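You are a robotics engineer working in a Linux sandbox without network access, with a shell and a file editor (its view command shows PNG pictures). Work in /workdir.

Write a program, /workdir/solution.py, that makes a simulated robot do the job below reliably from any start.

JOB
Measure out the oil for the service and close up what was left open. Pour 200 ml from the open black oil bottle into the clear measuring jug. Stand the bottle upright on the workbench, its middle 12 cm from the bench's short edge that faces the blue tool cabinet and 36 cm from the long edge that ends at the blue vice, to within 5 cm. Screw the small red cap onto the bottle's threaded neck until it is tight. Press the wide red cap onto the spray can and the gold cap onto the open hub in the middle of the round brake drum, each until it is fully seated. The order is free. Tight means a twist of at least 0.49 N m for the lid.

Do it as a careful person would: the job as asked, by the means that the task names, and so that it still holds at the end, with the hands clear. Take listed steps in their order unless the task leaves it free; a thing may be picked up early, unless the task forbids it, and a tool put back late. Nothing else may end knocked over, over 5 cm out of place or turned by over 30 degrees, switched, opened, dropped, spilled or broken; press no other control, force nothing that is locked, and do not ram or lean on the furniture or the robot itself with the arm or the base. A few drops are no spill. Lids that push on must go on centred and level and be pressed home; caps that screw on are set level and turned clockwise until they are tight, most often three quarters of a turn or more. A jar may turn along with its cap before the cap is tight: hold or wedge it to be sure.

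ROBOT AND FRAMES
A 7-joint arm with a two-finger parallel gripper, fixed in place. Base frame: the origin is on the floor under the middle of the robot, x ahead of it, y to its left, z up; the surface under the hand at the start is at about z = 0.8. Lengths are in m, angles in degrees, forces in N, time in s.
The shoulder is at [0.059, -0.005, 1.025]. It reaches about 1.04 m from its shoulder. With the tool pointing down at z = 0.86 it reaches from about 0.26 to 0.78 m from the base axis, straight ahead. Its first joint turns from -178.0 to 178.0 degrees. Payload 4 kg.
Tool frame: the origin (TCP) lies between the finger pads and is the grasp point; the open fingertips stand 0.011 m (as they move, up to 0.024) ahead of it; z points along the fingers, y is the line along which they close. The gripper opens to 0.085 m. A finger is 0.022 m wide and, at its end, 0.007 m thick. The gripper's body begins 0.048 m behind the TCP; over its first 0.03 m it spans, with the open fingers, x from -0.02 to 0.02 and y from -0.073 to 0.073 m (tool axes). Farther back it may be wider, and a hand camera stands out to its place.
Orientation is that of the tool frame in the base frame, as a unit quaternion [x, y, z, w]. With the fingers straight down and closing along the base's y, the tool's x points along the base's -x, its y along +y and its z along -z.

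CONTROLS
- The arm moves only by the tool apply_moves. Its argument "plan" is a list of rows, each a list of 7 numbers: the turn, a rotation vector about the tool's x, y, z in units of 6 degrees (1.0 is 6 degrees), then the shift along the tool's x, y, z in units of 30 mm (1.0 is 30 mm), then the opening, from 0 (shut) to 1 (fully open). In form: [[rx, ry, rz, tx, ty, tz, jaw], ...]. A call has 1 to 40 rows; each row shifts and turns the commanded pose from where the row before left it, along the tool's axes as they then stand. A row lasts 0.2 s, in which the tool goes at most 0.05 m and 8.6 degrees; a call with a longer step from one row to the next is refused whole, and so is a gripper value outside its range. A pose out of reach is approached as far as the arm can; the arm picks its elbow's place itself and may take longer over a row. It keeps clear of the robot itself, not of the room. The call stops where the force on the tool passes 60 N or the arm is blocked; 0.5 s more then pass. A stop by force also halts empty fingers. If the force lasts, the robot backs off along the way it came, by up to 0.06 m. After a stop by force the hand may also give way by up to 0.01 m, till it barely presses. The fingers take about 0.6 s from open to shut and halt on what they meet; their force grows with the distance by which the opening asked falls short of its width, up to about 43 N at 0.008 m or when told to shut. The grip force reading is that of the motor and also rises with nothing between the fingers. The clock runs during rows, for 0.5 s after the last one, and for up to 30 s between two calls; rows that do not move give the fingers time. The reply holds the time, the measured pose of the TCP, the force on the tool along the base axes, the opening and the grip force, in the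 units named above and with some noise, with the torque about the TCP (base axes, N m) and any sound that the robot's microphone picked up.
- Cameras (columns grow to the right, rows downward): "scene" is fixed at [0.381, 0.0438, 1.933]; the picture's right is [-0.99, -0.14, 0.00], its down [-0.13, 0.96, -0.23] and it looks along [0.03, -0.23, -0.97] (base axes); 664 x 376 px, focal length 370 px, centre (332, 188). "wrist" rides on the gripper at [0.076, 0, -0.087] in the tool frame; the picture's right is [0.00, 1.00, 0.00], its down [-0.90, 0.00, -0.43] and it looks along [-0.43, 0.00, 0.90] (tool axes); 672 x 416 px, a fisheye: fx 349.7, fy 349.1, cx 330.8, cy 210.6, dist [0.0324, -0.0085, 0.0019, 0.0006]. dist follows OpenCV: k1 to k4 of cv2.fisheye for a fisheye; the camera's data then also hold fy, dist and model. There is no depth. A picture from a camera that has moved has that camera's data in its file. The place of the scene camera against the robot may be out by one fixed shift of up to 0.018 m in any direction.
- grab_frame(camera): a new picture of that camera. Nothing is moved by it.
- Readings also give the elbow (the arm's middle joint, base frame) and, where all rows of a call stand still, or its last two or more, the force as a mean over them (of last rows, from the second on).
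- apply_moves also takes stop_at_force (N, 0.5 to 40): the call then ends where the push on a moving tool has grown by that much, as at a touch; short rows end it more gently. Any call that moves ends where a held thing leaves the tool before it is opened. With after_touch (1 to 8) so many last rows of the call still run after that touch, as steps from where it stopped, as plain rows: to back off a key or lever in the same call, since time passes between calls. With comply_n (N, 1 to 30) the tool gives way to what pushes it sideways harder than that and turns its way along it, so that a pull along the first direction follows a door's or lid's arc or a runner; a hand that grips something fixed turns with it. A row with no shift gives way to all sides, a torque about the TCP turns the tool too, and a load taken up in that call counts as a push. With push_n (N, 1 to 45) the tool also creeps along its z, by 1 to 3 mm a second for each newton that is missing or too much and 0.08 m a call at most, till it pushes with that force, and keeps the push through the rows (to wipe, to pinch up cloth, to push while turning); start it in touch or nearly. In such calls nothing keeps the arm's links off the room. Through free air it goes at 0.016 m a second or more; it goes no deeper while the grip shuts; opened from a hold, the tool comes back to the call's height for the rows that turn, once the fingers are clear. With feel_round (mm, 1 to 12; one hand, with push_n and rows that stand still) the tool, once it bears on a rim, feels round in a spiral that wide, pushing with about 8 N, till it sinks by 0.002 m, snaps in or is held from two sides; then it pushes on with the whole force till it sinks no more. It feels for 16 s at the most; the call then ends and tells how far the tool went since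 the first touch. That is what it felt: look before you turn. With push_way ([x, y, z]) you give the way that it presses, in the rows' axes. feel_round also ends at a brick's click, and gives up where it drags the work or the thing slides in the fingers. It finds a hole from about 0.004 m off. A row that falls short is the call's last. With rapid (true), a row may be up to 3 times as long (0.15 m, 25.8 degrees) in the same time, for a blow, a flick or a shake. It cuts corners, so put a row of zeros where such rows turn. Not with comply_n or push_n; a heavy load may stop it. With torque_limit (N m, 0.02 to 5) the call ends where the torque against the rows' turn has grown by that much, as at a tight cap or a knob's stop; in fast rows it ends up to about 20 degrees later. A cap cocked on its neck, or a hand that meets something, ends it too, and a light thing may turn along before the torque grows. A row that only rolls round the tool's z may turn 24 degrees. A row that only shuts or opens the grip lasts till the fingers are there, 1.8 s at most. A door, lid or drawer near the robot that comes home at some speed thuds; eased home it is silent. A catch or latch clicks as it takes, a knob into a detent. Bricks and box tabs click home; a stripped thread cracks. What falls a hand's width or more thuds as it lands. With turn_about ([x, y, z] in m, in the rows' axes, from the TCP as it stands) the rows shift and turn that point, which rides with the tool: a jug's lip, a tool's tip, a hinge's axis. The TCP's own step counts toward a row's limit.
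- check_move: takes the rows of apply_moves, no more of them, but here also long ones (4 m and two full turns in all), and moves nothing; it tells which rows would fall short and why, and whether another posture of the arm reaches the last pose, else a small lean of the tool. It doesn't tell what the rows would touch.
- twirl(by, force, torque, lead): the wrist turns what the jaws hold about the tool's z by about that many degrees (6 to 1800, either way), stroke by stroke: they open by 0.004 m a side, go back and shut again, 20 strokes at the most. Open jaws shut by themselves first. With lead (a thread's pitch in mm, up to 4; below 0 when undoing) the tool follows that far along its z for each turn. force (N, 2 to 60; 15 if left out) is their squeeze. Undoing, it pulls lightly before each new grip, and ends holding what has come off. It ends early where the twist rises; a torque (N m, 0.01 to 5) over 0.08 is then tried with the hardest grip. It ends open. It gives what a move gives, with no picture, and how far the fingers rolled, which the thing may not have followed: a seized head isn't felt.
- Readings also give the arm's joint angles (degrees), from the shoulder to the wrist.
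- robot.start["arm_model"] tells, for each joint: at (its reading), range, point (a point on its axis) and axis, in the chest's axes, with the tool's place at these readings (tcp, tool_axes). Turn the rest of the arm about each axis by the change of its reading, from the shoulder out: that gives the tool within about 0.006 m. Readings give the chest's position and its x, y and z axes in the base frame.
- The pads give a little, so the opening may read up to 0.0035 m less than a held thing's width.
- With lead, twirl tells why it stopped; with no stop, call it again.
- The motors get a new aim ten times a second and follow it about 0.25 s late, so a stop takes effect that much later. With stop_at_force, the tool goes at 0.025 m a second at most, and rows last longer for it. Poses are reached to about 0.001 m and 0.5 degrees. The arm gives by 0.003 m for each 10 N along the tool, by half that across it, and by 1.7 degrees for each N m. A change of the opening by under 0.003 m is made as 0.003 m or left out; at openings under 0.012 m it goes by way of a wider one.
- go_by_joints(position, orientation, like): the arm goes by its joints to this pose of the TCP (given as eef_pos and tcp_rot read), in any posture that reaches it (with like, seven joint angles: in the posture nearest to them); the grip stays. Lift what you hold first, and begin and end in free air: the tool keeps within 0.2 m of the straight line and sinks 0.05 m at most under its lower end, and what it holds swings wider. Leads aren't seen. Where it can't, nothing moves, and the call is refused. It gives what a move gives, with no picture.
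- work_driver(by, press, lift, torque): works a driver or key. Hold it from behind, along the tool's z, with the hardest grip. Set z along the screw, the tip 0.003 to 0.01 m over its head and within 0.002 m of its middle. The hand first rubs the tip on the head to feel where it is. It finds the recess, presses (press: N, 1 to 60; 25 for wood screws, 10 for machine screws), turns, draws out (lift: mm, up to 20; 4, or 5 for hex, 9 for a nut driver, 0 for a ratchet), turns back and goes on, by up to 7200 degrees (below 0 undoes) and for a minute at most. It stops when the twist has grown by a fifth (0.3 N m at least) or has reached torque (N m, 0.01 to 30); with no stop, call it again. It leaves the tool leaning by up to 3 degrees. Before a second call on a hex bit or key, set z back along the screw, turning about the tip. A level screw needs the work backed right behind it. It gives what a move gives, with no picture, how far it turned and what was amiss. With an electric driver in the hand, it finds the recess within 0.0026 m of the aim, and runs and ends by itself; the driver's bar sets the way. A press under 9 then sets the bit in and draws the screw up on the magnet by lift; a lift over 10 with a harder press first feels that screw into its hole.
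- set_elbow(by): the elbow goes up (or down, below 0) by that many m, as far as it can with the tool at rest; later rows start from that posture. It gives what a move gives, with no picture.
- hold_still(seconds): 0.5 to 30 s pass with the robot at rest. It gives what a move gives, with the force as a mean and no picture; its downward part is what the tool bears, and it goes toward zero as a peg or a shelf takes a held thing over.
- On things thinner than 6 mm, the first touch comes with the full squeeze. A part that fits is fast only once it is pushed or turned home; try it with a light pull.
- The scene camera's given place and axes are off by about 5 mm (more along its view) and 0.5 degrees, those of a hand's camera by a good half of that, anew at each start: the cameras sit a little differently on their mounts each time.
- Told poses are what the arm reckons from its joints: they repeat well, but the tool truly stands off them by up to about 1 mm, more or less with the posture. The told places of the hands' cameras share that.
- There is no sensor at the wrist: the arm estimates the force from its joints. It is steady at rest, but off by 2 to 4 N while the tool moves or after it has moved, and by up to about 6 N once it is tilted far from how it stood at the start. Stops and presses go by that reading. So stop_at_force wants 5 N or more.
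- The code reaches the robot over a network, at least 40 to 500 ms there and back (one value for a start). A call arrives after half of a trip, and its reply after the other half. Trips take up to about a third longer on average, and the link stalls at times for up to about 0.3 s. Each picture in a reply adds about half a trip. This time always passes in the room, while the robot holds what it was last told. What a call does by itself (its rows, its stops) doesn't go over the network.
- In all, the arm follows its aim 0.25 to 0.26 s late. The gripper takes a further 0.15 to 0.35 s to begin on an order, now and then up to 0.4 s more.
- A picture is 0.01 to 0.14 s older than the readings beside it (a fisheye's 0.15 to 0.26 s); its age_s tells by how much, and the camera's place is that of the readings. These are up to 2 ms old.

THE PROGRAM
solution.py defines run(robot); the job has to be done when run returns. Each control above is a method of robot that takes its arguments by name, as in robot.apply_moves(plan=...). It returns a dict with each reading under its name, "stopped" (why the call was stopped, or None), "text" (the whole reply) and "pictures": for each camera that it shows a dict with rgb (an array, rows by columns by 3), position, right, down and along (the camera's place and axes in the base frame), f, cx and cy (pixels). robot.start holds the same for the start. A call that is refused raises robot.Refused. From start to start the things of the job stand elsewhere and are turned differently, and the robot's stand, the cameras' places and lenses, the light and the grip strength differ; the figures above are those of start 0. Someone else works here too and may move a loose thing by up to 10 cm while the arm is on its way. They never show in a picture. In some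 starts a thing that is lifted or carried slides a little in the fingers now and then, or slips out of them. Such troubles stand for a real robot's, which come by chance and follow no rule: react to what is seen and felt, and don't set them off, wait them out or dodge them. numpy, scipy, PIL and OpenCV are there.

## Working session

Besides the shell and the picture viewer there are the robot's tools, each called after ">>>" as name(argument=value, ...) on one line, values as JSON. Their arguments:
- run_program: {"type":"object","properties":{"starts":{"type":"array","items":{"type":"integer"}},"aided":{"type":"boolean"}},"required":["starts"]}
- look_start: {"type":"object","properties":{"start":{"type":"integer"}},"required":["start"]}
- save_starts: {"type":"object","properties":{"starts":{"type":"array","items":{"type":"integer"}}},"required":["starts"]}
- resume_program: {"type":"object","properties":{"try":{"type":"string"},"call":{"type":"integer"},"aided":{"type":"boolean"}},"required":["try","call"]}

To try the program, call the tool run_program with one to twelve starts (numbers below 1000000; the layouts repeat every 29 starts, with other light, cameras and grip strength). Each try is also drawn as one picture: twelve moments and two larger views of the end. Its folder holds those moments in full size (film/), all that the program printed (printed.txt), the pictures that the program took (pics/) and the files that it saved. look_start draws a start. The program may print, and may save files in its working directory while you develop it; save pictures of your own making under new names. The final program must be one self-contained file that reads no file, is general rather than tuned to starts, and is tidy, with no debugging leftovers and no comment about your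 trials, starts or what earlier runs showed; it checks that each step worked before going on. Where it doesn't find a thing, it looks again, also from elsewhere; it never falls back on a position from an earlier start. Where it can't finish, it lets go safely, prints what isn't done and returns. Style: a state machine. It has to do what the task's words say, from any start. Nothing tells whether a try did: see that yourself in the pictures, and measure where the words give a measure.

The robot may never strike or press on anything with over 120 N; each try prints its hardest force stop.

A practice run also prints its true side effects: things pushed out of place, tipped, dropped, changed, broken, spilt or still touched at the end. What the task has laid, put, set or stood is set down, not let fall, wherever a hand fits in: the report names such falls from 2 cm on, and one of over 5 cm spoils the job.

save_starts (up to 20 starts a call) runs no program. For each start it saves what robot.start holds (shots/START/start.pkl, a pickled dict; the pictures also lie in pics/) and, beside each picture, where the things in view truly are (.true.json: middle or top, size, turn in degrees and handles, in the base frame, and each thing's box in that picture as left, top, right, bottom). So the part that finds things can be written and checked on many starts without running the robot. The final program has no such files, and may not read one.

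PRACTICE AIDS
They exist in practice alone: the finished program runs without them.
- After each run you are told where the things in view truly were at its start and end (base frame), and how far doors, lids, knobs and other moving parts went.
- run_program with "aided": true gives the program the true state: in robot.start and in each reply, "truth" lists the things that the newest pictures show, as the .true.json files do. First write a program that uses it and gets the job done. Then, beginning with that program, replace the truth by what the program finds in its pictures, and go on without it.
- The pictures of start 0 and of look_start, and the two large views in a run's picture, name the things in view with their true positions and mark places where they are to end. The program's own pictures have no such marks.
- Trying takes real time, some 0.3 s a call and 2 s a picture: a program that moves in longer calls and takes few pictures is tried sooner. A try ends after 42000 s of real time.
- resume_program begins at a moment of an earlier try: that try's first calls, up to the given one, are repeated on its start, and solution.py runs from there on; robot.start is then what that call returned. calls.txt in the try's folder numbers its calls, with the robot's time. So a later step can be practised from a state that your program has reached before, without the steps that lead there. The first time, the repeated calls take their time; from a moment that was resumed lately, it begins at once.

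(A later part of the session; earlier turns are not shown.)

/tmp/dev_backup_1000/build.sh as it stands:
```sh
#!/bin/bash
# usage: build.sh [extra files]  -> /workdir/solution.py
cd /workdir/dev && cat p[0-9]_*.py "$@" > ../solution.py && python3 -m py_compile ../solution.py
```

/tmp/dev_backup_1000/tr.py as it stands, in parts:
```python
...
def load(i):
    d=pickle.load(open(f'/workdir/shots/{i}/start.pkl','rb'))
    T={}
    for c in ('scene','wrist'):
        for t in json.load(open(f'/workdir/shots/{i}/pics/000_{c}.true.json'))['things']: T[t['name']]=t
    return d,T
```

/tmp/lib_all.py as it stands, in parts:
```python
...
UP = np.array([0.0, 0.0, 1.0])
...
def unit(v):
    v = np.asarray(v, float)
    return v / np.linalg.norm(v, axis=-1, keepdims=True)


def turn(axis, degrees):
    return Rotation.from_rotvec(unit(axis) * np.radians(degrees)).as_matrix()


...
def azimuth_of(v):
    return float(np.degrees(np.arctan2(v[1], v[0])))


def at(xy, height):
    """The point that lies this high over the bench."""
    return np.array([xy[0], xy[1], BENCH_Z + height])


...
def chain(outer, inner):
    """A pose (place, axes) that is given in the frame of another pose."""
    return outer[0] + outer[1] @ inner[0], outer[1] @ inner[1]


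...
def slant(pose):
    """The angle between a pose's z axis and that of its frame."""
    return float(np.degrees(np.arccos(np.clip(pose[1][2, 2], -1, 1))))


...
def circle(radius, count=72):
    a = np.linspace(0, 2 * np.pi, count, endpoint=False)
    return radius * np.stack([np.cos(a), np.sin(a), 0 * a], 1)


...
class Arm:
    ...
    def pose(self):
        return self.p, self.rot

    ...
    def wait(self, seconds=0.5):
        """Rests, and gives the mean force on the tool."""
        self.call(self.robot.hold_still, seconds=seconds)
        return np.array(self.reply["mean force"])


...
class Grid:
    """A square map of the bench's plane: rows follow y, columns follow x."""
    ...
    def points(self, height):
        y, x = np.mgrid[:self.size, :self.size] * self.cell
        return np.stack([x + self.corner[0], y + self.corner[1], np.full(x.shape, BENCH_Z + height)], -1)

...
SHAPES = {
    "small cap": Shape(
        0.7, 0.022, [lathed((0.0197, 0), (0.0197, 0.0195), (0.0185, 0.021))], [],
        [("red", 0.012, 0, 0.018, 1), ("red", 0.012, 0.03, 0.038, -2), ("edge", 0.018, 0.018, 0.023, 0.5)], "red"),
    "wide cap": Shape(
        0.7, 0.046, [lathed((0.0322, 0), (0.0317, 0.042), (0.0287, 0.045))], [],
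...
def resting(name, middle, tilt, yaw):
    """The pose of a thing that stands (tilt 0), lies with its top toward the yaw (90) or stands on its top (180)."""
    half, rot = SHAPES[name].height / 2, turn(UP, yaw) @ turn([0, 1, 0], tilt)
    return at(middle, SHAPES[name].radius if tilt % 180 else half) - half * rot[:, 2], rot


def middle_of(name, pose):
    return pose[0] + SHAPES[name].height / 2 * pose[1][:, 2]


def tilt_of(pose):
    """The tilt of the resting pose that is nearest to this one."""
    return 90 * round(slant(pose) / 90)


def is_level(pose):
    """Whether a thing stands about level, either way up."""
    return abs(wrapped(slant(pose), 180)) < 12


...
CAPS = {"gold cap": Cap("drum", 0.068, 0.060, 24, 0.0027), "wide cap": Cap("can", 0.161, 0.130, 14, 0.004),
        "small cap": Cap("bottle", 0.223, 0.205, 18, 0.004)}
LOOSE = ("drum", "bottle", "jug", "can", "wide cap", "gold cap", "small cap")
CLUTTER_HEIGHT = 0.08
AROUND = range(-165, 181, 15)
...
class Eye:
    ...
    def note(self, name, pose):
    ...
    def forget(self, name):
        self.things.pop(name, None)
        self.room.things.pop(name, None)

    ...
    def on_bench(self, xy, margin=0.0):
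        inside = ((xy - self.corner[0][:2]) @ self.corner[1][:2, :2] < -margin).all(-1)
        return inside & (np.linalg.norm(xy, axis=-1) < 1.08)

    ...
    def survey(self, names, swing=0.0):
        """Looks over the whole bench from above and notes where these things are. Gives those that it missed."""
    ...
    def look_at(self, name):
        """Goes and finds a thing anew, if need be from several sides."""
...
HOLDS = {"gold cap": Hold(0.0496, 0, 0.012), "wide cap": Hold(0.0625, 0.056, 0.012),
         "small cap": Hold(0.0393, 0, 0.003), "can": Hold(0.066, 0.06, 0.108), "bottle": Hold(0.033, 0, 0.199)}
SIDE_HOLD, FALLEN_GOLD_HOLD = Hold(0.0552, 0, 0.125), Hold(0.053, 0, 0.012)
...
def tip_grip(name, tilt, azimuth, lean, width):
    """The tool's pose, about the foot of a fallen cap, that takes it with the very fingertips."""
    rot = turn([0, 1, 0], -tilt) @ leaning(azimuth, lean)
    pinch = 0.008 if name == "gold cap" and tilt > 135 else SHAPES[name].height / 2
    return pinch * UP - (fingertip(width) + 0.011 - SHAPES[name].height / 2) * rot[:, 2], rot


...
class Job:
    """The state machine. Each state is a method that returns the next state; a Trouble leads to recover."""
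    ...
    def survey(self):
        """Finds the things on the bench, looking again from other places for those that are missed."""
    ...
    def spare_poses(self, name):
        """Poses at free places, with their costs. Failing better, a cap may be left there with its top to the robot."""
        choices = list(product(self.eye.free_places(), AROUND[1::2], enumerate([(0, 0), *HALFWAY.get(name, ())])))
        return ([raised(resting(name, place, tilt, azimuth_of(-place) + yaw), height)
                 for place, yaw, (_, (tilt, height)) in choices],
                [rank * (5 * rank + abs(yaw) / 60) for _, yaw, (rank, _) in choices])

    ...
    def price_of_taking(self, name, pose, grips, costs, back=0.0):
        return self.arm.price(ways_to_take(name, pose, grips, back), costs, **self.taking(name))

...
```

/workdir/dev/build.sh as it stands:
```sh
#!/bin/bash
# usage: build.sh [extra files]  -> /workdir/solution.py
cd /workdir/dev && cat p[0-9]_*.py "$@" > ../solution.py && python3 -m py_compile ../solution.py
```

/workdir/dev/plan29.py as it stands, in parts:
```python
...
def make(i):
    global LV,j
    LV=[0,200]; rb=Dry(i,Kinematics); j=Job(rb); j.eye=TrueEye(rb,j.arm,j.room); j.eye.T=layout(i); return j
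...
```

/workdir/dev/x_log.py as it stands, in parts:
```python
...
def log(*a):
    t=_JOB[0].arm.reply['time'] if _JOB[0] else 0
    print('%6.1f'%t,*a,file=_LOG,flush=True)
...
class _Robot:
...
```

View /workdir/dev/v.png

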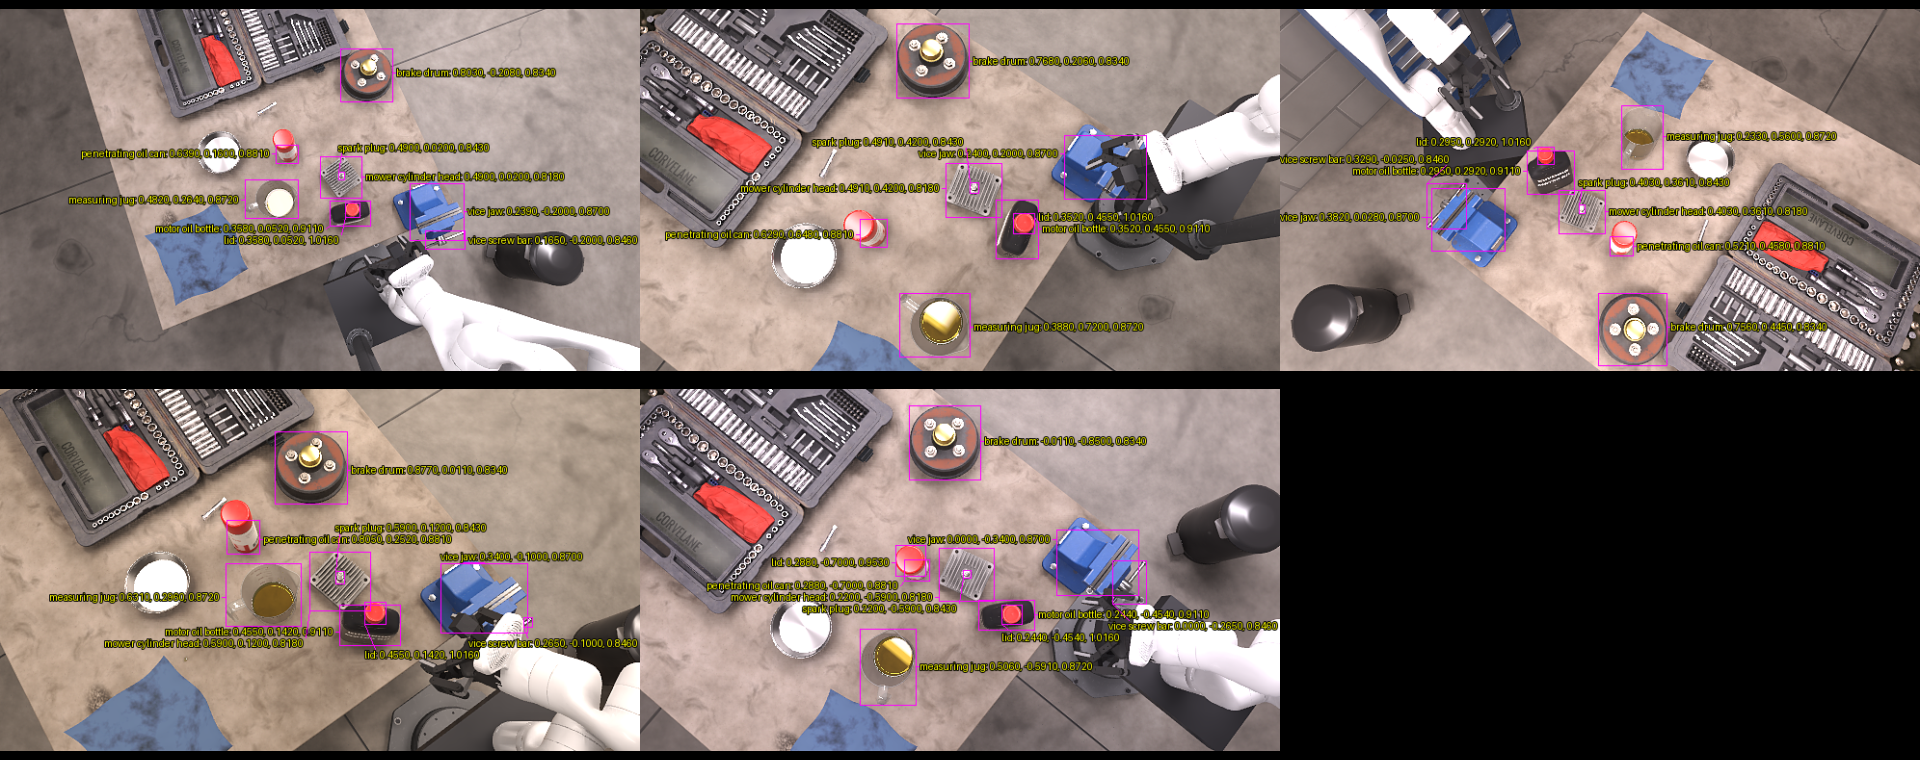

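```bash
cd /workdir; sed -n 55,72p runs/061_start877/calls.txt | tr '\n' ';'; cat > dev/x_res2.py <<'EOF'

def run(robot):
    st=int(os.getcwd().split('start')[-1]); s0=pickle.load(open('/workdir/shots/%d/start.pkl'%st,'rb'))
    rb=_Robot(robot); now=robot.start; rb.start={**now,**{k:s0[k] for k in('arm_model','chest axes','chest position','pictures')}}
    job=_JOB[0]=Job(rb); arm,eye=job.arm,job.eye
    arm.wait()
    exec(CODE,dict(globals(),job=job,arm=arm,eye=eye))
    log('end: calls',job.robot.n,'todo',job.todo,'failures',dict(job.failures))
def dump(job,name):
    e=job.eye; pickle.dump({'things':e.things,'corner':e.corner,'layers':[(vars(g),d,h) for g,d,h in job.room.layers],'bare':(vars(e.bare[0]),e.bare[1]),'q':job.arm.q,'truth':_TRUTH[0]},open(name+'.pkl','wb'))
EOF
cat > dev/x_c.py <<'EOF'
CODE='''
job.seated.add('gold cap'); job.todo=['wide cap']; eye.handled|={'wide cap','gold cap'}
job.survey(); eye.survey(['drum']); eye.look_at('wide cap'); dump(job,'state')
'''
EOF
dev/build.sh x_log.py x_res2.py x_c.py; sed -n '/^class Grid/,/^def /p' dev/p3_view.py
```

```text
55 96.6 s hold_still;56 96.7 s grab_frame;57 100.0 s go_by_joints;58 101.1 s hold_still;59 101.2 s grab_frame;60 102.2 s apply_moves;61 105.8 s apply_moves;62 107.0 s apply_moves;63 108.9 s apply_moves;64 110.9 s go_by_joints;65 112.0 s hold_still;66 113.2 s apply_moves;67 114.6 s apply_moves;68 116.1 s apply_moves;69 118.0 s go_by_joints;70 120.0 s go_by_joints;71 121.0 s hold_still;72 121.2 s grab_frame;class Grid:
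    """A square map of the bench's plane: rows follow y, columns follow x."""

    def __init__(self, centre, half, cell):
        count = int(round(half / cell))
        self.cell, self.size = cell, 2 * count + 1
        self.corner = np.asarray(centre[:2], float) - count * cell

    def points(self, height):
        y, x = np.mgrid[:self.size, :self.size] * self.cell
        return np.stack([x + self.corner[0], y + self.corner[1], np.full(x.shape, BENCH_Z + height)], -1)

    def read(self, values, xy):
        index = (xy - self.corner) / self.cell
        return ndimage.map_coordinates(values, [index[..., 1], index[..., 0]], order=1, mode="nearest")

    def peak(self, values):
        row, column = np.unravel_index(np.argmax(values), values.shape)
        return self.corner + self.cell * np.array([column, row]), float(values[row, column])


class Lens:
    """The hand camera's fisheye model, in the camera's axes."""

    def __init__(self, picture):
        self.focal = np.array([picture["f"], picture["fy"]])
        self.centre = np.array([picture["cx"], picture["cy"]])
        self.bend = np.array([*picture["dist"][::-1], 1.0])
        self.shape = picture["rgb"].shape[:2]

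    def pixel(self, points):
        off = np.hypot(points[..., 0], points[..., 1]) + 1e-12
        angle = np.arctan2(off, points[..., 2])
        return points[..., :2] * (angle * np.polyval(self.bend, angle ** 2) / off)[..., None] * self.focal + self.centre

    def ray(self, pixels):
        flat = (np.asarray(pixels, float) - self.centre) / self.focal
        angle = bent = np.linalg.norm(flat, axis=-1, keepdims=True) + 1e-12
        for _ in range(6):
            angle = bent / np.polyval(self.bend, angle ** 2)
        return np.concatenate([flat * np.sin(angle) / bent, np.cos(angle)], -1)


def hand_mask(shape, width):
```

>>> save_starts(starts=[877])

```text
shots/877: start.pkl, pics/000_scene.true.json, pics/000_wrist.true.json
```

>>> resume_program(try="runs/061_start877", call=68, aided=true)

```text
start 877: the program ran to its end; ended at 176 s after 42 calls; force stops 0; side effects: none; picture: runs/063_start877/film.png
truly, at the start (base frame, m): motor oil bottle middle [0.307, 0.288, 0.911], turned -94.0 degrees; measuring jug middle [0.585, 0.35, 0.872], turned 122.0 degrees; workbench top top [0.6, 0.28, 0.8], turned 180.0 degrees; penetrating oil can middle [0.788, 0.256, 0.881], turned 109.0 degrees; brake drum middle [0.801, -0.109, 0.834], turned 132.0 degrees
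truly, at the end (base frame, m): motor oil bottle middle [0.307, 0.288, 0.911], turned -94.0 degrees; measuring jug middle [0.585, 0.35, 0.872], turned 122.0 degrees; workbench top top [0.6, 0.28, 0.8], turned 180.0 degrees; penetrating oil can middle [0.788, 0.256, 0.881], turned 109.0 degrees; brake drum middle [0.801, -0.109, 0.834], turned 132.0 degrees; lid middle [0.903, 0.301, 0.833], turned 145.0 degrees; thick extension bar middle [0.872, 0.222, 0.807], turned -168.0 degrees; steel parts dish middle [0.77, 0.43, 0.821], turned 180.0 degrees; three-eighths drive socket middle [0.982, 0.266, 0.825], turned 51.0 degrees; three-eighths drive socket middle [0.982, 0.288, 0.825], turned 158.0 degrees; three-eighths drive socket middle [0.988, 0.243, 0.825], turned 169.0 degrees; three-eighths drive socket middle [0.982, 0.31, 0.825], turned 30.0 degrees; quarter drive socket middle [0.982, 0.35, 0.826], turned -84.0 degrees; three-eighths drive socket middle [1.008, 0.239, 0.825], turned -47.0 degrees; quarter drive socket middle [0.982, 0.371, 0.826], turned 155.0 degrees; quarter drive deep socket middle [0.998, 0.152, 0.833], turned 0.0 degrees
truly, parts that move: vice jaw slides from 0 (shut) to 80 (open) mm: -0 at the start, -0 to -0 on the way, -0 at the end; vice screw bar turns from 0 (shut) to 200 (open) degrees: -0 at the start, -0 to -0 on the way, -0 at the end; first side latch turns from 0 (shut) to 80 (open) degrees: 55 at the start, 55 to 55 on the way, 55 at the end
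```

```bash
cd /workdir; cat runs/063_start877/log.txt | cut -c1-220; cd dev; cat > t63.py <<'EOF'
from plan29 import *
import plan29
def state(f,lay):
    j=make(lay); d=pickle.load(open(f,'rb')); e=j.eye; e.corner=d['corner']
    def G(v): g=Grid.__new__(Grid); vars(g).update(v); return g
    j.room.layers=[(G(g),x,h) for g,x,h in d['layers']]; e.bare=G(d['bare'][0]),d['bare'][1]
    for n,p in d['things'].items(): e.note(n,p)
    e.handled|={'wide cap'}; j.duty='wide cap'
    return j,d
if __name__=='__main__':
    j,d=state('/workdir/runs/063_start877/state.pkl',7); name='wide cap'; pose=j.eye.things[name]; print(pose[0],pose[1][:,2],azimuth_of(pose[1][:,2]))
    poses,prices=j.spare_poses(name)
    for case in ('as is','no can','no can no clutter'):
        if case=='no can': j.eye.forget('can')
        if 'clutter' in case: j.room.layers=[]
        print(case)
        for w,azs in ((0.0625,(0,180)),(0.046,(90,-90))):
            for az in azs:
                print('  ',az,[round(j.price_of_taking(name,pose,[tip_grip(name,90,az,lean,w)],0.0),1) for lean in (-52,-45,-35,0,20,35,45,55,68)])
EOF
OMP_NUM_THREADS=1 python3 t63.py
```

```text
 117.2 #1 survey survey (real 88)
 139.6   v06 survey {'bottle': [0.307, 0.288], 'jug': [0.593, 0.339], 'can': [0.788, 0.256], 'wide cap': [0.917, 0.32], 'small cap': [0.48, -0.04]} missed []
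 168.9   v12 survey {'drum': [0.801, -0.109]} missed []
 175.4   v13 spot wide cap moved 0.8 q [1.22 0.64 1.22 0.51 0.63] tilt 90 err [ 0.4 -0.1] true tilt 90
 175.4 end: calls 42 todo ['wide cap'] failures {}
[0.91661288 0.31971702 0.8322    ] [-5.73318576e-01 -8.19332539e-01  2.22044605e-16] -124.98196590832974
as is
   0 [inf, inf, inf, inf, inf, inf, inf, inf, inf]
   180 [inf, inf, inf, inf, inf, inf, inf, inf, inf]
   90 [inf, inf, inf, inf, inf, inf, inf, inf, inf]
   -90 [inf, inf, inf, inf, inf, inf, inf, inf, inf]
no can
   0 [inf, inf, inf, inf, inf, inf, inf, inf, inf]
   180 [inf, inf, inf, inf, inf, inf, inf, inf, inf]
   90 [inf, inf, inf, inf, inf, inf, inf, inf, inf]
   -90 [inf, inf, inf, inf, inf, inf, inf, inf, inf]
no can no clutter
   0 [np.float64(1.3), np.float64(1.8), inf, inf, inf, inf, inf, inf, inf]
   180 [inf, inf, inf, inf, inf, inf, np.float64(1.6), np.float64(0.4), np.float64(0.8)]
   90 [inf, inf, inf, inf, inf, inf, inf, inf, inf]
   -90 [inf, inf, inf, inf, inf, inf, inf, inf, inf]
```

```bash
cd /workdir; grep -l "left the tool\|left the fingers\|don't hold" runs/*/printed.txt | wc -l; for f in runs/0{2[5-9],[3-6][0-9]}_*/printed.txt; do d=$(dirname $f); case $d in *059*|*060*|*057*|*058*|*063*) continue;; esac; n=$(grep -c "left the tool\|left the fingers\|don't hold" $f); [ $n -gt 0 ] && echo "$(basename $d) slips=$n | $(grep "left the tool\|left the fingers\|don't hold" $f | cut -d: -f1 | tr '\n' ',') | $(grep -h "can't get at\|Not done\|not been found" $f | sort | uniq -c | cut -c5-90 | tr '\n' ';')"; done; ls -d runs/0{2[5-9],[3-6][0-9]}_* | sed 's/_start.*//' | uniq -c | tr '\n' ' '
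```

```text
30
027_start21 slips=1 | set_cap, |   1 Not done: the bottle does not stand at its place;  1 Not done: the oil is not measured out;  1 Not done: the small cap is not tight on the bottle;  1 Not done: the wide cap is not pressed home on the spray can;
028_start2 slips=1 | set_cap, |   1 Not done: the bottle does not stand at its place;  1 Not done: the oil is not measured out;  1 Not done: the small cap is not tight on the bottle;  1 Not done: the wide cap is not pressed home on the spray can;
028_start33 slips=1 | set_cap, |   1 Not done: the bottle does not stand at its place;  1 Not done: the oil is not measured out;  1 Not done: the small cap is not tight on the bottle;  1 Not done: the wide cap is not pressed home on the spray can;
028_start6 slips=1 | set_cap, |   1 Not done: the bottle does not stand at its place;  1 Not done: the oil is not measured out;  1 Not done: the small cap is not tight on the bottle;  1 Not done: the wide cap is not pressed home on the spray can;
029_start15 slips=1 | take_cap, |   1 Not done: the wide cap is not pressed home on the spray can;  4 fetch_cap: the hand can't get at the wide cap;
029_start23 slips=1 | take_cap, |   1 Not done: the wide cap is not pressed home on the spray can;
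029_start9 slips=1 | take_cap, | 
035_start21 slips=1 | wedge, |   1 Not done: the small cap is not tight on the bottle;  3 wedge: the bottle has not been found;
035_start8 slips=3 | take_cap,set_cap,fetch_cap, |   1 Not done: the gold cap is not pressed home on the hub;  1 Not done: the small cap is not tight on the bottle;
036_start23 slips=1 | take_cap, | 
036_start5 slips=1 | set_cap, | 
036_start8 slips=1 | set_cap, | 
038_start27 slips=1 | set_cap, | 
039_start21 slips=1 | take_bottle, |   1 Not done: the bottle does not stand at its place;  1 Not done: the oil is not measured out;  5 check_bottle: the bottle has not been found;  1 take_bottle: the bottle has not been found;
041_start306 slips=1 | set_cap, |   1 Not done: the gold cap is not pressed home on the hub;  4 take_cap: the gold cap has not been found;
042_start2 slips=1 | fetch_cap, | 
042_start8 slips=3 | take_cap,set_cap,fetch_cap, |   1 Not done: the gold cap is not pressed home on the hub;  1 Not done: the small cap is not tight on the bottle;  1 Not done: the wide cap is not pressed home on the spray can;  7 take_cap: the hand can't get at the bottle;
043_start8 slips=5 | take_cap,fetch_cap,fetch_cap,fetch_cap,take_cap, |   1 Not done: the gold cap is not pressed home on the hub;  1 Not done: the wide cap is not pressed home on the spray can;  6 fetch_cap: the hand can't get at the wide cap;
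044_start8 slips=1 | set_cap, | 
045_start596 slips=1 | set_cap, | 
045_start600 slips=1 | set_cap, | 
051_start2 slips=1 | set_cap, | 
052_start2 slips=1 | set_cap, | 
054_start8 slips=1 | set_cap, |   1 Not done: the small cap is not tight on the bottle;  5 take_cap: the hand can't get at the bottle;
056_start13 slips=1 | set_cap, | 
056_start23 slips=4 | set_cap,take_cap,fetch_cap,take_cap, |   1 Not done: the gold cap is not pressed home on the hub;  3 fetch_cap: the hand can't get at the gold cap;
056_start300 slips=1 | take_cap, | 
061_start877 slips=1 | set_cap, |   1 Not done: the wide cap is not pressed home on the spray can;  5 fetch_cap: the hand can't get at the wide cap;
      1 runs/025       1 runs/026       2 runs/027       4 runs/028       6 runs/029       1 runs/030       1 runs/031       1 runs/032       1 runs/033       6 runs/034       4 runs/035       6 runs/036       2 runs/037       6 runs/038       2 runs/039       1 runs/040      12 runs/041       4 runs/042       2 runs/043       4 runs/044       6 runs/045       1 runs/046       1 runs/047       1 runs/048       1 runs/049       1 runs/050       4 runs/051       4 runs/052       2 runs/053       4 runs/054       5 runs/055       6 runs/056       1 runs/057       1 runs/058       6 runs/059       4 runs/060       6 runs/061       1 runs/063 
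```

```bash
cd /workdir; for d in 028_start2 028_start33 028_start6 029_start15 029_start23 029_start9 035_start8 036_start23 036_start5 036_start8 038_start27 042_start2 042_start8 043_start8 044_start8 051_start2 052_start2 054_start8 056_start13 056_start23 056_start300; do echo "== $d"; [ -f runs/$d/log.txt ] && grep -h "MOVED \(wide\|gold\|small\)\| survey {" runs/$d/log.txt | sed "s/'drum.*'can'/'can'/" | cut -c1-170 | head -4; done; cat dev/x_truth.py | head -30
```

```text
== 028_start2
  32.5   survey {'can': [0.785, -0.09], 'wide cap': [0.701, -0.404], 'gold cap': [0.369, -0.453], 'small cap': [0.383, -0.298]}
== 028_start33
  28.6   survey {'can': [0.717, 0.306], 'wide cap': [0.732, 0.159], 'gold cap': [0.531, -0.11], 'small cap': [0.432, 0.009]}
  85.6    MOVED gold cap [0.718, -0.076, 0.88] (t=82.6) -> [0.718, -0.076, 0.875] yaw -169.0 tilt 0
== 028_start6
  27.8   survey {'can': [0.637, 0.16], 'wide cap': [0.729, 0.059], 'gold cap': [0.529, -0.21], 'small cap': [0.429, -0.091]}
== 029_start15
  22.6   v06 survey {'can': [0.266, -0.736], 'wide cap': [0.259, -0.831], 'gold cap': [-0.01, -0.63], 'small cap': [0.109, -0.531]} missed []
 116.0   v19 survey {'bottle': [0.366, -0.421], 'jug': [0.493, -0.599], 'can': [0.281, -0.712], 'wide cap': [0.259, -0.831], 'small cap': [0.109, -0.531]} missed []
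 329.1   v36 survey {'bottle': [0.234, -0.472], 'jug': [0.493, -0.599], 'can': [0.281, -0.712], 'wide cap': [0.259, -0.831]} missed []
 367.2   v43 survey {'bottle': [0.234, -0.472], 'jug': [0.493, -0.599], 'can': [0.281, -0.712], 'wide cap': [0.26, -0.831]} missed []
== 029_start23
  27.3   v06 survey {'can': [0.629, 0.366], 'wide cap': [0.83, 0.26], 'gold cap': [0.629, -0.009], 'small cap': [0.53, 0.11]} missed []
 121.0   v15 survey {'can': [0.629, 0.366], 'wide cap': [0.83, 0.26], 'gold cap': [0.627, 0.051], 'small cap': [0.529, 0.11]} missed []
 175.1   v23 survey {'can': [0.629, 0.366], 'wide cap': [0.882, 0.272], 'gold cap': [0.627, 0.05], 'small cap': [0.53, 0.11]} missed []
 528.6   v59 survey {'bottle': [0.446, 0.271], 'jug': [0.402, 0.449], 'can': [0.63, 0.366], 'wide cap': [0.881, 0.273]} missed []
== 029_start9
  25.2   v06 survey {'can': [0.641, -0.371], 'wide cap': [0.698, -0.474], 'gold cap': [0.366, -0.522], 'small cap': [0.38, -0.368]} missed []
  79.1   v14 survey {'can': [0.641, -0.371], 'wide cap': [0.698, -0.474], 'gold cap': [0.347, -0.538], 'small cap': [0.379, -0.368]} missed []
== 035_start8
  30.4   v06 survey {'can': [0.628, 0.648], 'wide cap': [0.731, 0.46], 'gold cap': [0.531, 0.191], 'small cap': [0.43, 0.311]} missed []
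  86.7   v14 survey {'can': [0.628, 0.647], 'wide cap': [0.731, 0.461], 'gold cap': [0.522, 0.187], 'small cap': [0.43, 0.311]} missed []
 503.9   v48 survey {'drum': [0.768, 0.206], 'bottle': [0.415, 0.235], 'jug': [0.373, 0.723], 'gold cap': [0.523, 0.187]} missed []
 565.2   v56 survey {'drum': [0.768, 0.206], 'bottle': [0.406, 0.242], 'jug': [0.373, 0.723], 'gold cap': [0.523, 0.187]} missed []
== 036_start23
  28.8   v06 survey {'can': [0.63, 0.366], 'wide cap': [0.83, 0.26], 'gold cap': [0.629, -0.009], 'small cap': [0.53, 0.11]} missed []
  87.8   v14 survey {'can': [0.63, 0.366], 'wide cap': [0.83, 0.26], 'gold cap': [0.629, -0.013], 'small cap': [0.529, 0.11]} missed []
== 036_start5
  27.7   v06 survey {'can': [0.614, 0.166], 'wide cap': [0.729, 0.159], 'gold cap': [0.529, -0.11], 'small cap': [0.429, 0.009]} missed []
 126.1   v18 survey {'bottle': [0.384, 0.241], 'jug': [0.375, 0.427], 'can': [0.614, 0.166], 'wide cap': [0.635, 0.087], 'small cap': [0.429, 0.009]} missed []
== 036_start8
  29.1   v06 survey {'can': [0.628, 0.647], 'wide cap': [0.731, 0.46], 'gold cap': [0.53, 0.191], 'small cap': [0.43, 0.311]} missed []
 125.8   v18 survey {'bottle': [0.49, 0.583], 'jug': [0.373, 0.722], 'can': [0.628, 0.647], 'wide cap': [0.774, 0.515], 'small cap': [0.43, 0.311]} missed []
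== 038_start27
  32.0   v06 survey {'can': [0.866, -0.265], 'wide cap': [0.771, -0.405], 'gold cap': [0.438, -0.454], 'small cap': [0.452, -0.299]} missed []
  96.8   v14 survey {'can': [0.866, -0.265], 'wide cap': [0.771, -0.405], 'gold cap': [0.49, -0.484], 'small cap': [0.452, -0.299]} missed []
== 042_start2
  32.3   v06 survey {'can': [0.785, -0.091], 'wide cap': [0.701, -0.404], 'gold cap': [0.368, -0.453], 'small cap': [0.382, -0.298]} missed []
 151.9   v19 survey {'can': [0.785, -0.091], 'wide cap': [0.701, -0.404], 'gold cap': [0.59, -0.551], 'small cap': [0.382, -0.298]} missed []
 304.8   v35 survey {'can']
 345.9   v41 survey {'can': [0.785, -0.091]} missed ['can']
== 042_start8
  28.8   v06 survey {'can': [0.628, 0.647], 'wide cap': [0.731, 0.46], 'gold cap': [0.531, 0.191], 'small cap': [0.43, 0.311]} missed []
 111.3   v19 survey {'can']
 140.6   v25 survey {'can': [0.629, 0.646]} missed ['can']
 164.9   v31 survey {'can': [0.629, 0.646]} missed ['can']
== 043_start8
  30.1   v06 survey {'can': [0.628, 0.647], 'wide cap': [0.731, 0.46], 'gold cap': [0.53, 0.191], 'small cap': [0.43, 0.311]} missed []
 111.9   v19 survey {'can': [0.629, 0.646], 'wide cap': [0.636, 0.639], 'gold cap': [0.531, 0.191], 'small cap': [0.43, 0.311]} missed []
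 181.7   v30 survey {'can': [0.629, 0.646], 'wide cap': [0.637, 0.64], 'gold cap': [0.533, 0.194], 'small cap': [0.43, 0.311]} missed []
 242.9   v40 survey {'can': [0.629, 0.646], 'wide cap': [0.637, 0.639], 'gold cap': [0.533, 0.194], 'small cap': [0.43, 0.311]} missed []
== 044_start8
  28.9   v06 survey {'can': [0.628, 0.647], 'wide cap': [0.731, 0.46], 'gold cap': [0.53, 0.191], 'small cap': [0.43, 0.311]} missed []
  85.2   v14 survey {'can': [0.628, 0.647], 'wide cap': [0.785, 0.528], 'gold cap': [0.53, 0.191], 'small cap': [0.43, 0.311]} missed []
== 051_start2
  32.3   v06 survey {'can': [0.785, -0.09], 'wide cap': [0.701, -0.404], 'gold cap': [0.368, -0.453], 'small cap': [0.382, -0.298]} missed []
 214.4   v29 survey {'can': [0.785, -0.09], 'wide cap': [0.701, -0.404], 'gold cap': [0.583, -0.568], 'small cap': [0.382, -0.298]} missed []
== 052_start2
  33.0   v06 survey {'can': [0.785, -0.091], 'wide cap': [0.701, -0.404], 'gold cap': [0.369, -0.453], 'small cap': [0.382, -0.298]} missed []
 103.7   v14 survey {'can': [0.785, -0.091], 'wide cap': [0.769, -0.216], 'gold cap': [0.368, -0.453], 'small cap': [0.382, -0.298]} missed []
== 054_start8
  29.1   v06 survey {'can': [0.628, 0.647], 'wide cap': [0.731, 0.46], 'gold cap': [0.531, 0.191], 'small cap': [0.43, 0.311]} missed []
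  74.7   v13 survey {'can': [0.628, 0.647], 'wide cap': [0.731, 0.46], 'gold cap': [0.531, 0.191], 'small cap': [0.43, 0.311]} missed []
 128.7   v21 survey {'can': [0.628, 0.647], 'wide cap': [0.731, 0.46], 'gold cap': [0.565, 0.217], 'small cap': [0.43, 0.311]} missed []
 217.4   v33 survey {'bottle': [0.491, 0.583], 'jug': [0.373, 0.722], 'can': [0.628, 0.647], 'wide cap': [0.731, 0.46], 'small cap': [0.43, 0.311]} missed []
== 056_start13
  29.2   v06 survey {'can': [0.859, 0.122], 'wide cap': [0.88, 0.009], 'gold cap': [0.679, -0.26], 'small cap': [0.58, -0.14]} missed []
  88.2   v14 survey {'can': [0.859, 0.122], 'wide cap': [0.88, 0.009], 'gold cap': [0.731, -0.256], 'small cap': [0.58, -0.14]} missed []
 343.5   v37 survey {'drum': [0.878, -0.184], 'bottle': [0.453, 0.113], 'jug': [0.653, 0.237], 'gold cap': [0.623, -0.271], 'small cap': [0.58, -0.14]} missed []
== 056_start23
  27.5   v06 survey {'can': [0.63, 0.366], 'wide cap': [0.83, 0.259], 'gold cap': [0.629, -0.01], 'small cap': [0.53, 0.11]} missed []
 120.7   v17 survey {'can': [0.63, 0.366], 'wide cap': [0.83, 0.26], 'gold cap': [0.589, -0.019], 'small cap': [0.529, 0.11]} missed []
 176.8   v25 survey {'can': [0.63, 0.366], 'wide cap': [0.832, 0.26], 'gold cap': [0.59, -0.019], 'small cap': [0.53, 0.11]} missed []
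 227.7    MOVED gold cap [0.591, -0.02, 0.815] (t=187.3) -> [0.523, -0.064, 0.815] yaw 71.0 tilt 180
== 056_start300
  27.7   v06 survey {'can': [0.661, -0.374], 'wide cap': [0.63, -0.546], 'gold cap': [0.296, -0.594], 'small cap': [0.311, -0.439]} missed []
 234.8   v26 survey {'bottle': [0.53, -0.061], 'jug': [0.581, -0.269], 'can': [0.661, -0.373], 'wide cap': [0.686, -0.643], 'small cap': [0.311, -0.438]} missed []

import json, os, pickle, time
def layout(i=None):
    if i is None: i=int(os.getcwd().split('start')[-1].split('_')[0].split('/')[0])
    L=json.load(open('/workdir/dev/layouts.json'))[str(i%29)]
    if 'bench' in L: o=np.array(L['bench']['top'][:2]); yaw=L['bench']['yaw']
    else:
        yaw=L['small']['yaw']; o=np.array(L['small']['centre'][:2])-(turn(UP,yaw)@[0.12,0.32,0])[:2]
    B=lambda x,y:o+(turn(UP,yaw)@[x,y,0])[:2]
    T={k:np.array(L[n]['centre'][:2]) if n in L else B(*c) for k,n,c in (('small','small',(.12,.32)),('gold','grease cap',(.02,.44)),('wide','wide',(-.18,.17)),('head','head',(.06,.21)),('can','can',0),('drum','drum',0),('bottle','bottle',0),('jugbox','jug',0))}
    T.update(goal=B(.2,.18),vice=B(.31,.43),corner=B(.32,.54),yaw=yaw,bottle_yaw=L['bottle']['yaw'],drum_yaw=L['drum']['yaw'],jug_yaw=L['jug']['yaw'],B=B)
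    T['jug']=T['jugbox']-0.013*heading(T['jug_yaw'])[:2]
    return T
def true_room(T):
    room=Room(); u=heading(T['bottle_yaw'])[:2]*0.03
    room.put('bottle',(T['bottle']-u,T['bottle']+u,0.03,0.223))
    for n,r,h in (('jug',0.09,0.145),('can',0.033,0.161),('drum',0.094,0.068),('head',0.07,0.076),('vice',0.12,0.15),('small',0.02,0.022),('gold',0.028,0.03),('wide',0.033,0.046)):
        room.put(n,(T[n],T[n],r,h))
    return room
def snap(robot,arm,tag,show=()):
    arm.wait(0.5); r=robot.grab_frame(camera='wrist')
    pickle.dump({'tag':tag,'pic':r['pictures']['wrist'],'p':arm.p,'R':arm.rot,'truth':r.get('truth'),'w':arm.width},open(tag+'.pkl','wb'))
    for t in r.get('truth') or []:
        if any(s in t['name'] for s in show): print('   ',tag,t['name'],t.get('centre'),t.get('size'),'yaw',t.get('yaw'),'tilt',t.get('tilt'),t.get('foot_top_z'))
    return r
def tell(arm,tag):
    r=arm.reply; extra=[l for l in r['text'].split('\n') if l.split(':')[0].strip() not in ('time','eef_pos','tcp_rot','force','torque','gripper_width','grasp_force','joint angles','elbow','chest position','chest axes','mean force')]
    print(tag,'t%.1f'%r['time'],r['eef_pos'],'F',r.get('mean force',r['force']),'T',r['torque'],'w',r['gripper_width'],r['grasp_force'],r['stopped'],' | '.join(extra)[:400])
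```

```bash
cd /workdir/dev; python3 - <<'EOF'
import json,glob,pickle
seen={}
for f in glob.glob('/workdir/shots/*/pics/*.true.json'):
    d=json.load(open(f))
    for t in (d if isinstance(d,list) else d.get('things',d.get('truth',[]))):
        k=t['name']
        if k not in seen: seen[k]=t
for k,t in seen.items(): print(k,t.get('centre',t.get('top')),t.get('size'))
d=pickle.load(open('/workdir/runs/063_start877/state.pkl','rb'))
import cv2,numpy as np
g,x,h=d['layers'][0]; im=np.uint8(np.clip(x*2000+100,0,255)); im=cv2.cvtColor(im,cv2.COLOR_GRAY2BGR); im[x<0]=(0,0,200)
for n,p in d['things'].items(): cv2.circle(im,tuple(np.int32((p[0][:2]-g['corner'])/g['cell']).tolist()),11,(0,255,0),1)
cv2.imwrite('v.png',cv2.resize(im[::-1],None,fx=2,fy=2))
EOF
```

```text
motor oil bottle [0.307, 0.288, 0.911] [0.117, 0.058, 0.223]
measuring jug [0.585, 0.35, 0.872] [0.173, 0.12, 0.145]
workbench top [0.6, 0.28, 0.8] [0.58, 0.52]
penetrating oil can [0.788, 0.256, 0.881] [0.066, 0.066, 0.162]
brake drum [0.801, -0.109, 0.834] [0.188, 0.188, 0.068]
vice jaw [0.169, -0.24, 0.87] None
spark plug [0.502, -0.262, 0.843] [0.02, 0.02, 0.066]
lid [0.382, -0.297, 0.811] [0.04, 0.04, 0.022]
vice screw bar [0.117, -0.187, 0.846] None
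mower cylinder head [0.502, -0.262, 0.818] [0.114, 0.104, 0.035]
grease cap [0.53, -0.11, 0.815] [0.056, 0.056, 0.03]
wheel nut [0.67, -0.09, 0.856] [0.03, 0.03, 0.012]
```

View /workdir/dev/v.png

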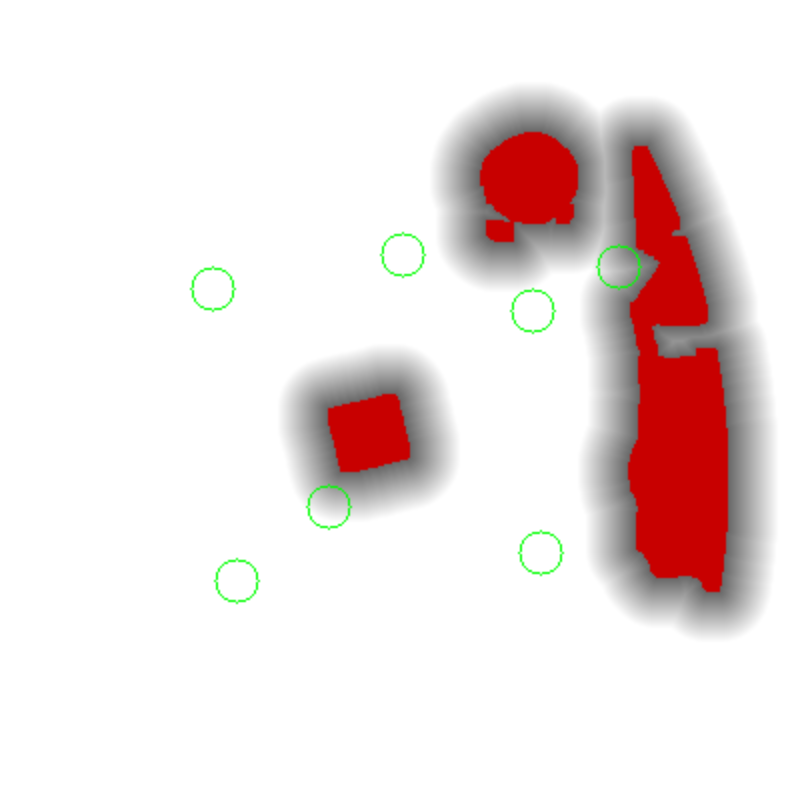

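```bash
cd /workdir/dev; nproc; cat > t64.py <<'EOF'
from plan29 import *
import plan29, multiprocessing as mp
def world(lay):
    j=make(lay); T=j.eye.T; e=j.eye; e.survey(list(LOOSE)); Rb=turn(UP,T['yaw'])
    g=e.bare[0]; xy=g.points(0)[...,:2]; b=(xy-T['B'](0,0))@Rb[:2,:2]
    case=np.hypot(np.maximum(0,b[...,0]+0.345),np.maximum(0,np.abs(b[...,1]-0.095)-0.335))+np.minimum(0,b[...,0]+0.345)*(np.abs(b[...,1]-0.095)<0.335)
    d=np.minimum(np.minimum(np.linalg.norm(xy-T['head'],axis=-1)-0.064,np.linalg.norm(xy-T['B'](-.17,-.15),axis=-1)-0.075),case)
    j.room.layers=[(g,d,CLUTTER_HEIGHT)]
    return j
def fall(j,name,rng):
    e=j.eye; a=e.things[name][0]; b=e.things[CAPS[name].seat][0]; e.forget(name)
    while True:
        u=rng.choice([0,rng.uniform(),1]); p=a+u*(b-a); p=p[:2]+rng.normal(0,0.075 if name=='wide cap' else 0.05,2)
        R=SHAPES[name].radius+0.004
        gap=lambda p:j.room.gap(at(p,0.02)[None],0,('bench',))
        if gap(p)<-0.02: continue
        for _ in range(30):
            g=gap(p)
            if g>R-0.001: break
            p=p+0.004*unit([gap(p+[.001,0])-g,gap(p+[0,.001])-g+1e-9])
        if gap(p)>R-0.002 and e.on_bench(p,0.03): break
    tilt=rng.choice([90,0,180],p=[.6,.25,.15]) if name=='wide cap' else rng.choice([0,180],p=[.7,.3])
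    e.note(name,resting(name,p,tilt,rng.uniform(0,360) if tilt==90 else 0)); e.handled.add(name); j.duty=name
def can_fetch(j,name):
    pose=j.eye.things[name]; h=SHAPES[name].height
    ways=[((FALLEN_GOLD_HOLD if name=='gold cap' else HOLDS[name]).width,(0,180))]+([(h,(90,-90))] if tilt_of(pose)==90 else [])
    spins=[turn(UP,s) for s in (AROUND if is_level(pose) else (0,))]
    grips=[chain((np.zeros(3),s),tip_grip(name,slant(pose),az,lean,w)) for w,azs in ways for az in azs for lean in (-52,-45,-35,0,20,35,45,55,68) for s in spins]
    return j.price_of_taking(name,pose,grips,0.0)<np.inf
def one(a):
    lay,k,name=a; sys.stdout=open('/dev/null','w'); j=world(lay); rng=np.random.default_rng(lay*100+k); fall(j,name,rng); e=j.eye
    pose=e.things[name]; r=[can_fetch(j,name)]
    if not r[0]:
        L=j.room.layers; j.room.layers=[(L[0][0],L[0][1],0.04)]; r.append(can_fetch(j,name)); j.room.layers=L
        can=e.things['can']; e.forget('can'); r.append(can_fetch(j,name))
        j.room.layers=[(L[0][0],L[0][1],0.04)]; r.append(can_fetch(j,name))
    return a,tilt_of(pose),round(float(np.linalg.norm(middle_of(name,pose)[:2])),2),[int(x) for x in r]
if __name__=='__main__':
    for name in ('wide cap','gold cap'):
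        R=mp.Pool(4).map(one,[(l,k,name) for l in range(29) for k in range(6)])
        bad=[r for r in R if not r[3][0]]; print(name,len(bad),'of',len(R),'fixed by low clutter / no can / both',np.sum([r[3][1:] for r in bad],0))
        print(' '.join('%d.%d:%d,%.2f,%s'%(r[0][0],r[0][1],r[1],r[2],''.join(map(str,r[3][1:]))) for r in bad))
EOF
time OMP_NUM_THREADS=1 timeout 570 python3 t64.py
```

```text
2
wide cap 87 of 174 fixed by low clutter / no can / both [ 2 56 60]
0.0:0,0.78,011 0.1:90,0.79,011 0.2:0,0.86,000 0.4:0,0.80,011 1.1:90,0.74,011 1.4:90,0.74,001 1.5:90,0.78,011 2.5:90,0.92,000 3.2:90,0.67,101 3.4:90,0.76,011 3.5:90,0.89,001 4.0:90,0.87,011 4.4:90,0.81,011 5.0:90,0.69,011 5.1:180,0.60,011 5.3:180,0.59,011 6.1:180,0.72,011 6.2:90,0.62,011 6.5:90,0.59,011 7.0:180,0.90,000 7.3:0,0.82,011 7.4:90,0.88,000 7.5:0,0.90,011 8.2:0,0.89,000 8.3:0,0.84,000 8.4:90,1.02,000 9.0:0,0.86,011 9.1:90,0.69,011 9.2:90,0.76,011 9.3:0,0.70,011 9.4:90,0.79,011 9.5:0,0.70,011 10.2:90,0.84,011 11.0:90,0.76,011 11.1:90,0.64,000 12.0:90,0.78,000 12.1:90,0.83,011 12.2:180,0.95,011 12.3:90,0.87,011 12.4:180,0.95,011 13.2:0,0.94,011 13.3:90,0.72,000 13.4:0,0.87,011 13.5:90,0.84,011 14.1:90,0.77,011 15.0:90,0.78,000 15.1:180,0.85,011 15.5:180,0.73,111 16.1:0,0.81,011 16.2:0,0.89,011 16.3:90,0.93,011 16.4:90,0.78,011 17.0:90,0.72,000 17.2:90,0.96,011 17.3:90,0.94,000 18.0:90,0.87,011 18.1:90,0.70,000 18.3:90,0.57,000 19.1:90,0.73,011 19.3:180,0.83,011 19.4:90,0.74,011 20.1:90,0.93,000 20.3:180,0.95,000 20.4:90,0.92,011 20.5:90,0.92,011 21.0:90,0.76,000 21.3:90,0.78,011 21.4:90,0.90,000 21.5:90,0.81,000 22.0:90,0.83,000 22.1:0,0.78,000 22.5:90,0.82,000 23.0:90,0.64,011 23.3:90,0.74,011 23.5:90,0.66,011 24.3:90,0.96,000 24.4:90,0.96,000 25.1:90,0.92,011 25.2:90,0.97,011 25.5:90,0.93,011 26.1:180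,0.74,011 26.2:90,0.71,011 26.5:90,0.93,001 27.2:0,0.70,000 28.0:90,0.94,000 28.1:90,0.80,011 28.4:90,0.93,011
gold cap 20 of 174 fixed by low clutter / no can / both [0 1 1]
0.4:0,0.83,011 2.3:0,0.79,000 2.4:0,0.87,000 2.5:0,0.86,000 7.1:180,0.88,000 7.2:0,0.89,000 8.4:0,0.91,000 9.2:0,0.90,000 9.5:180,0.97,000 10.0:0,0.79,000 10.5:0,0.90,000 13.0:0,0.92,000 16.3:0,0.90,000 17.3:0,0.86,000 21.1:0,0.89,000 21.4:0,0.86,000 23.4:0,0.93,000 25.2:0,0.92,000 26.1:0,0.97,000 26.5:0,0.93,000
real	2m27.449s
user	4m47.601s
sys	0m1.737s
```

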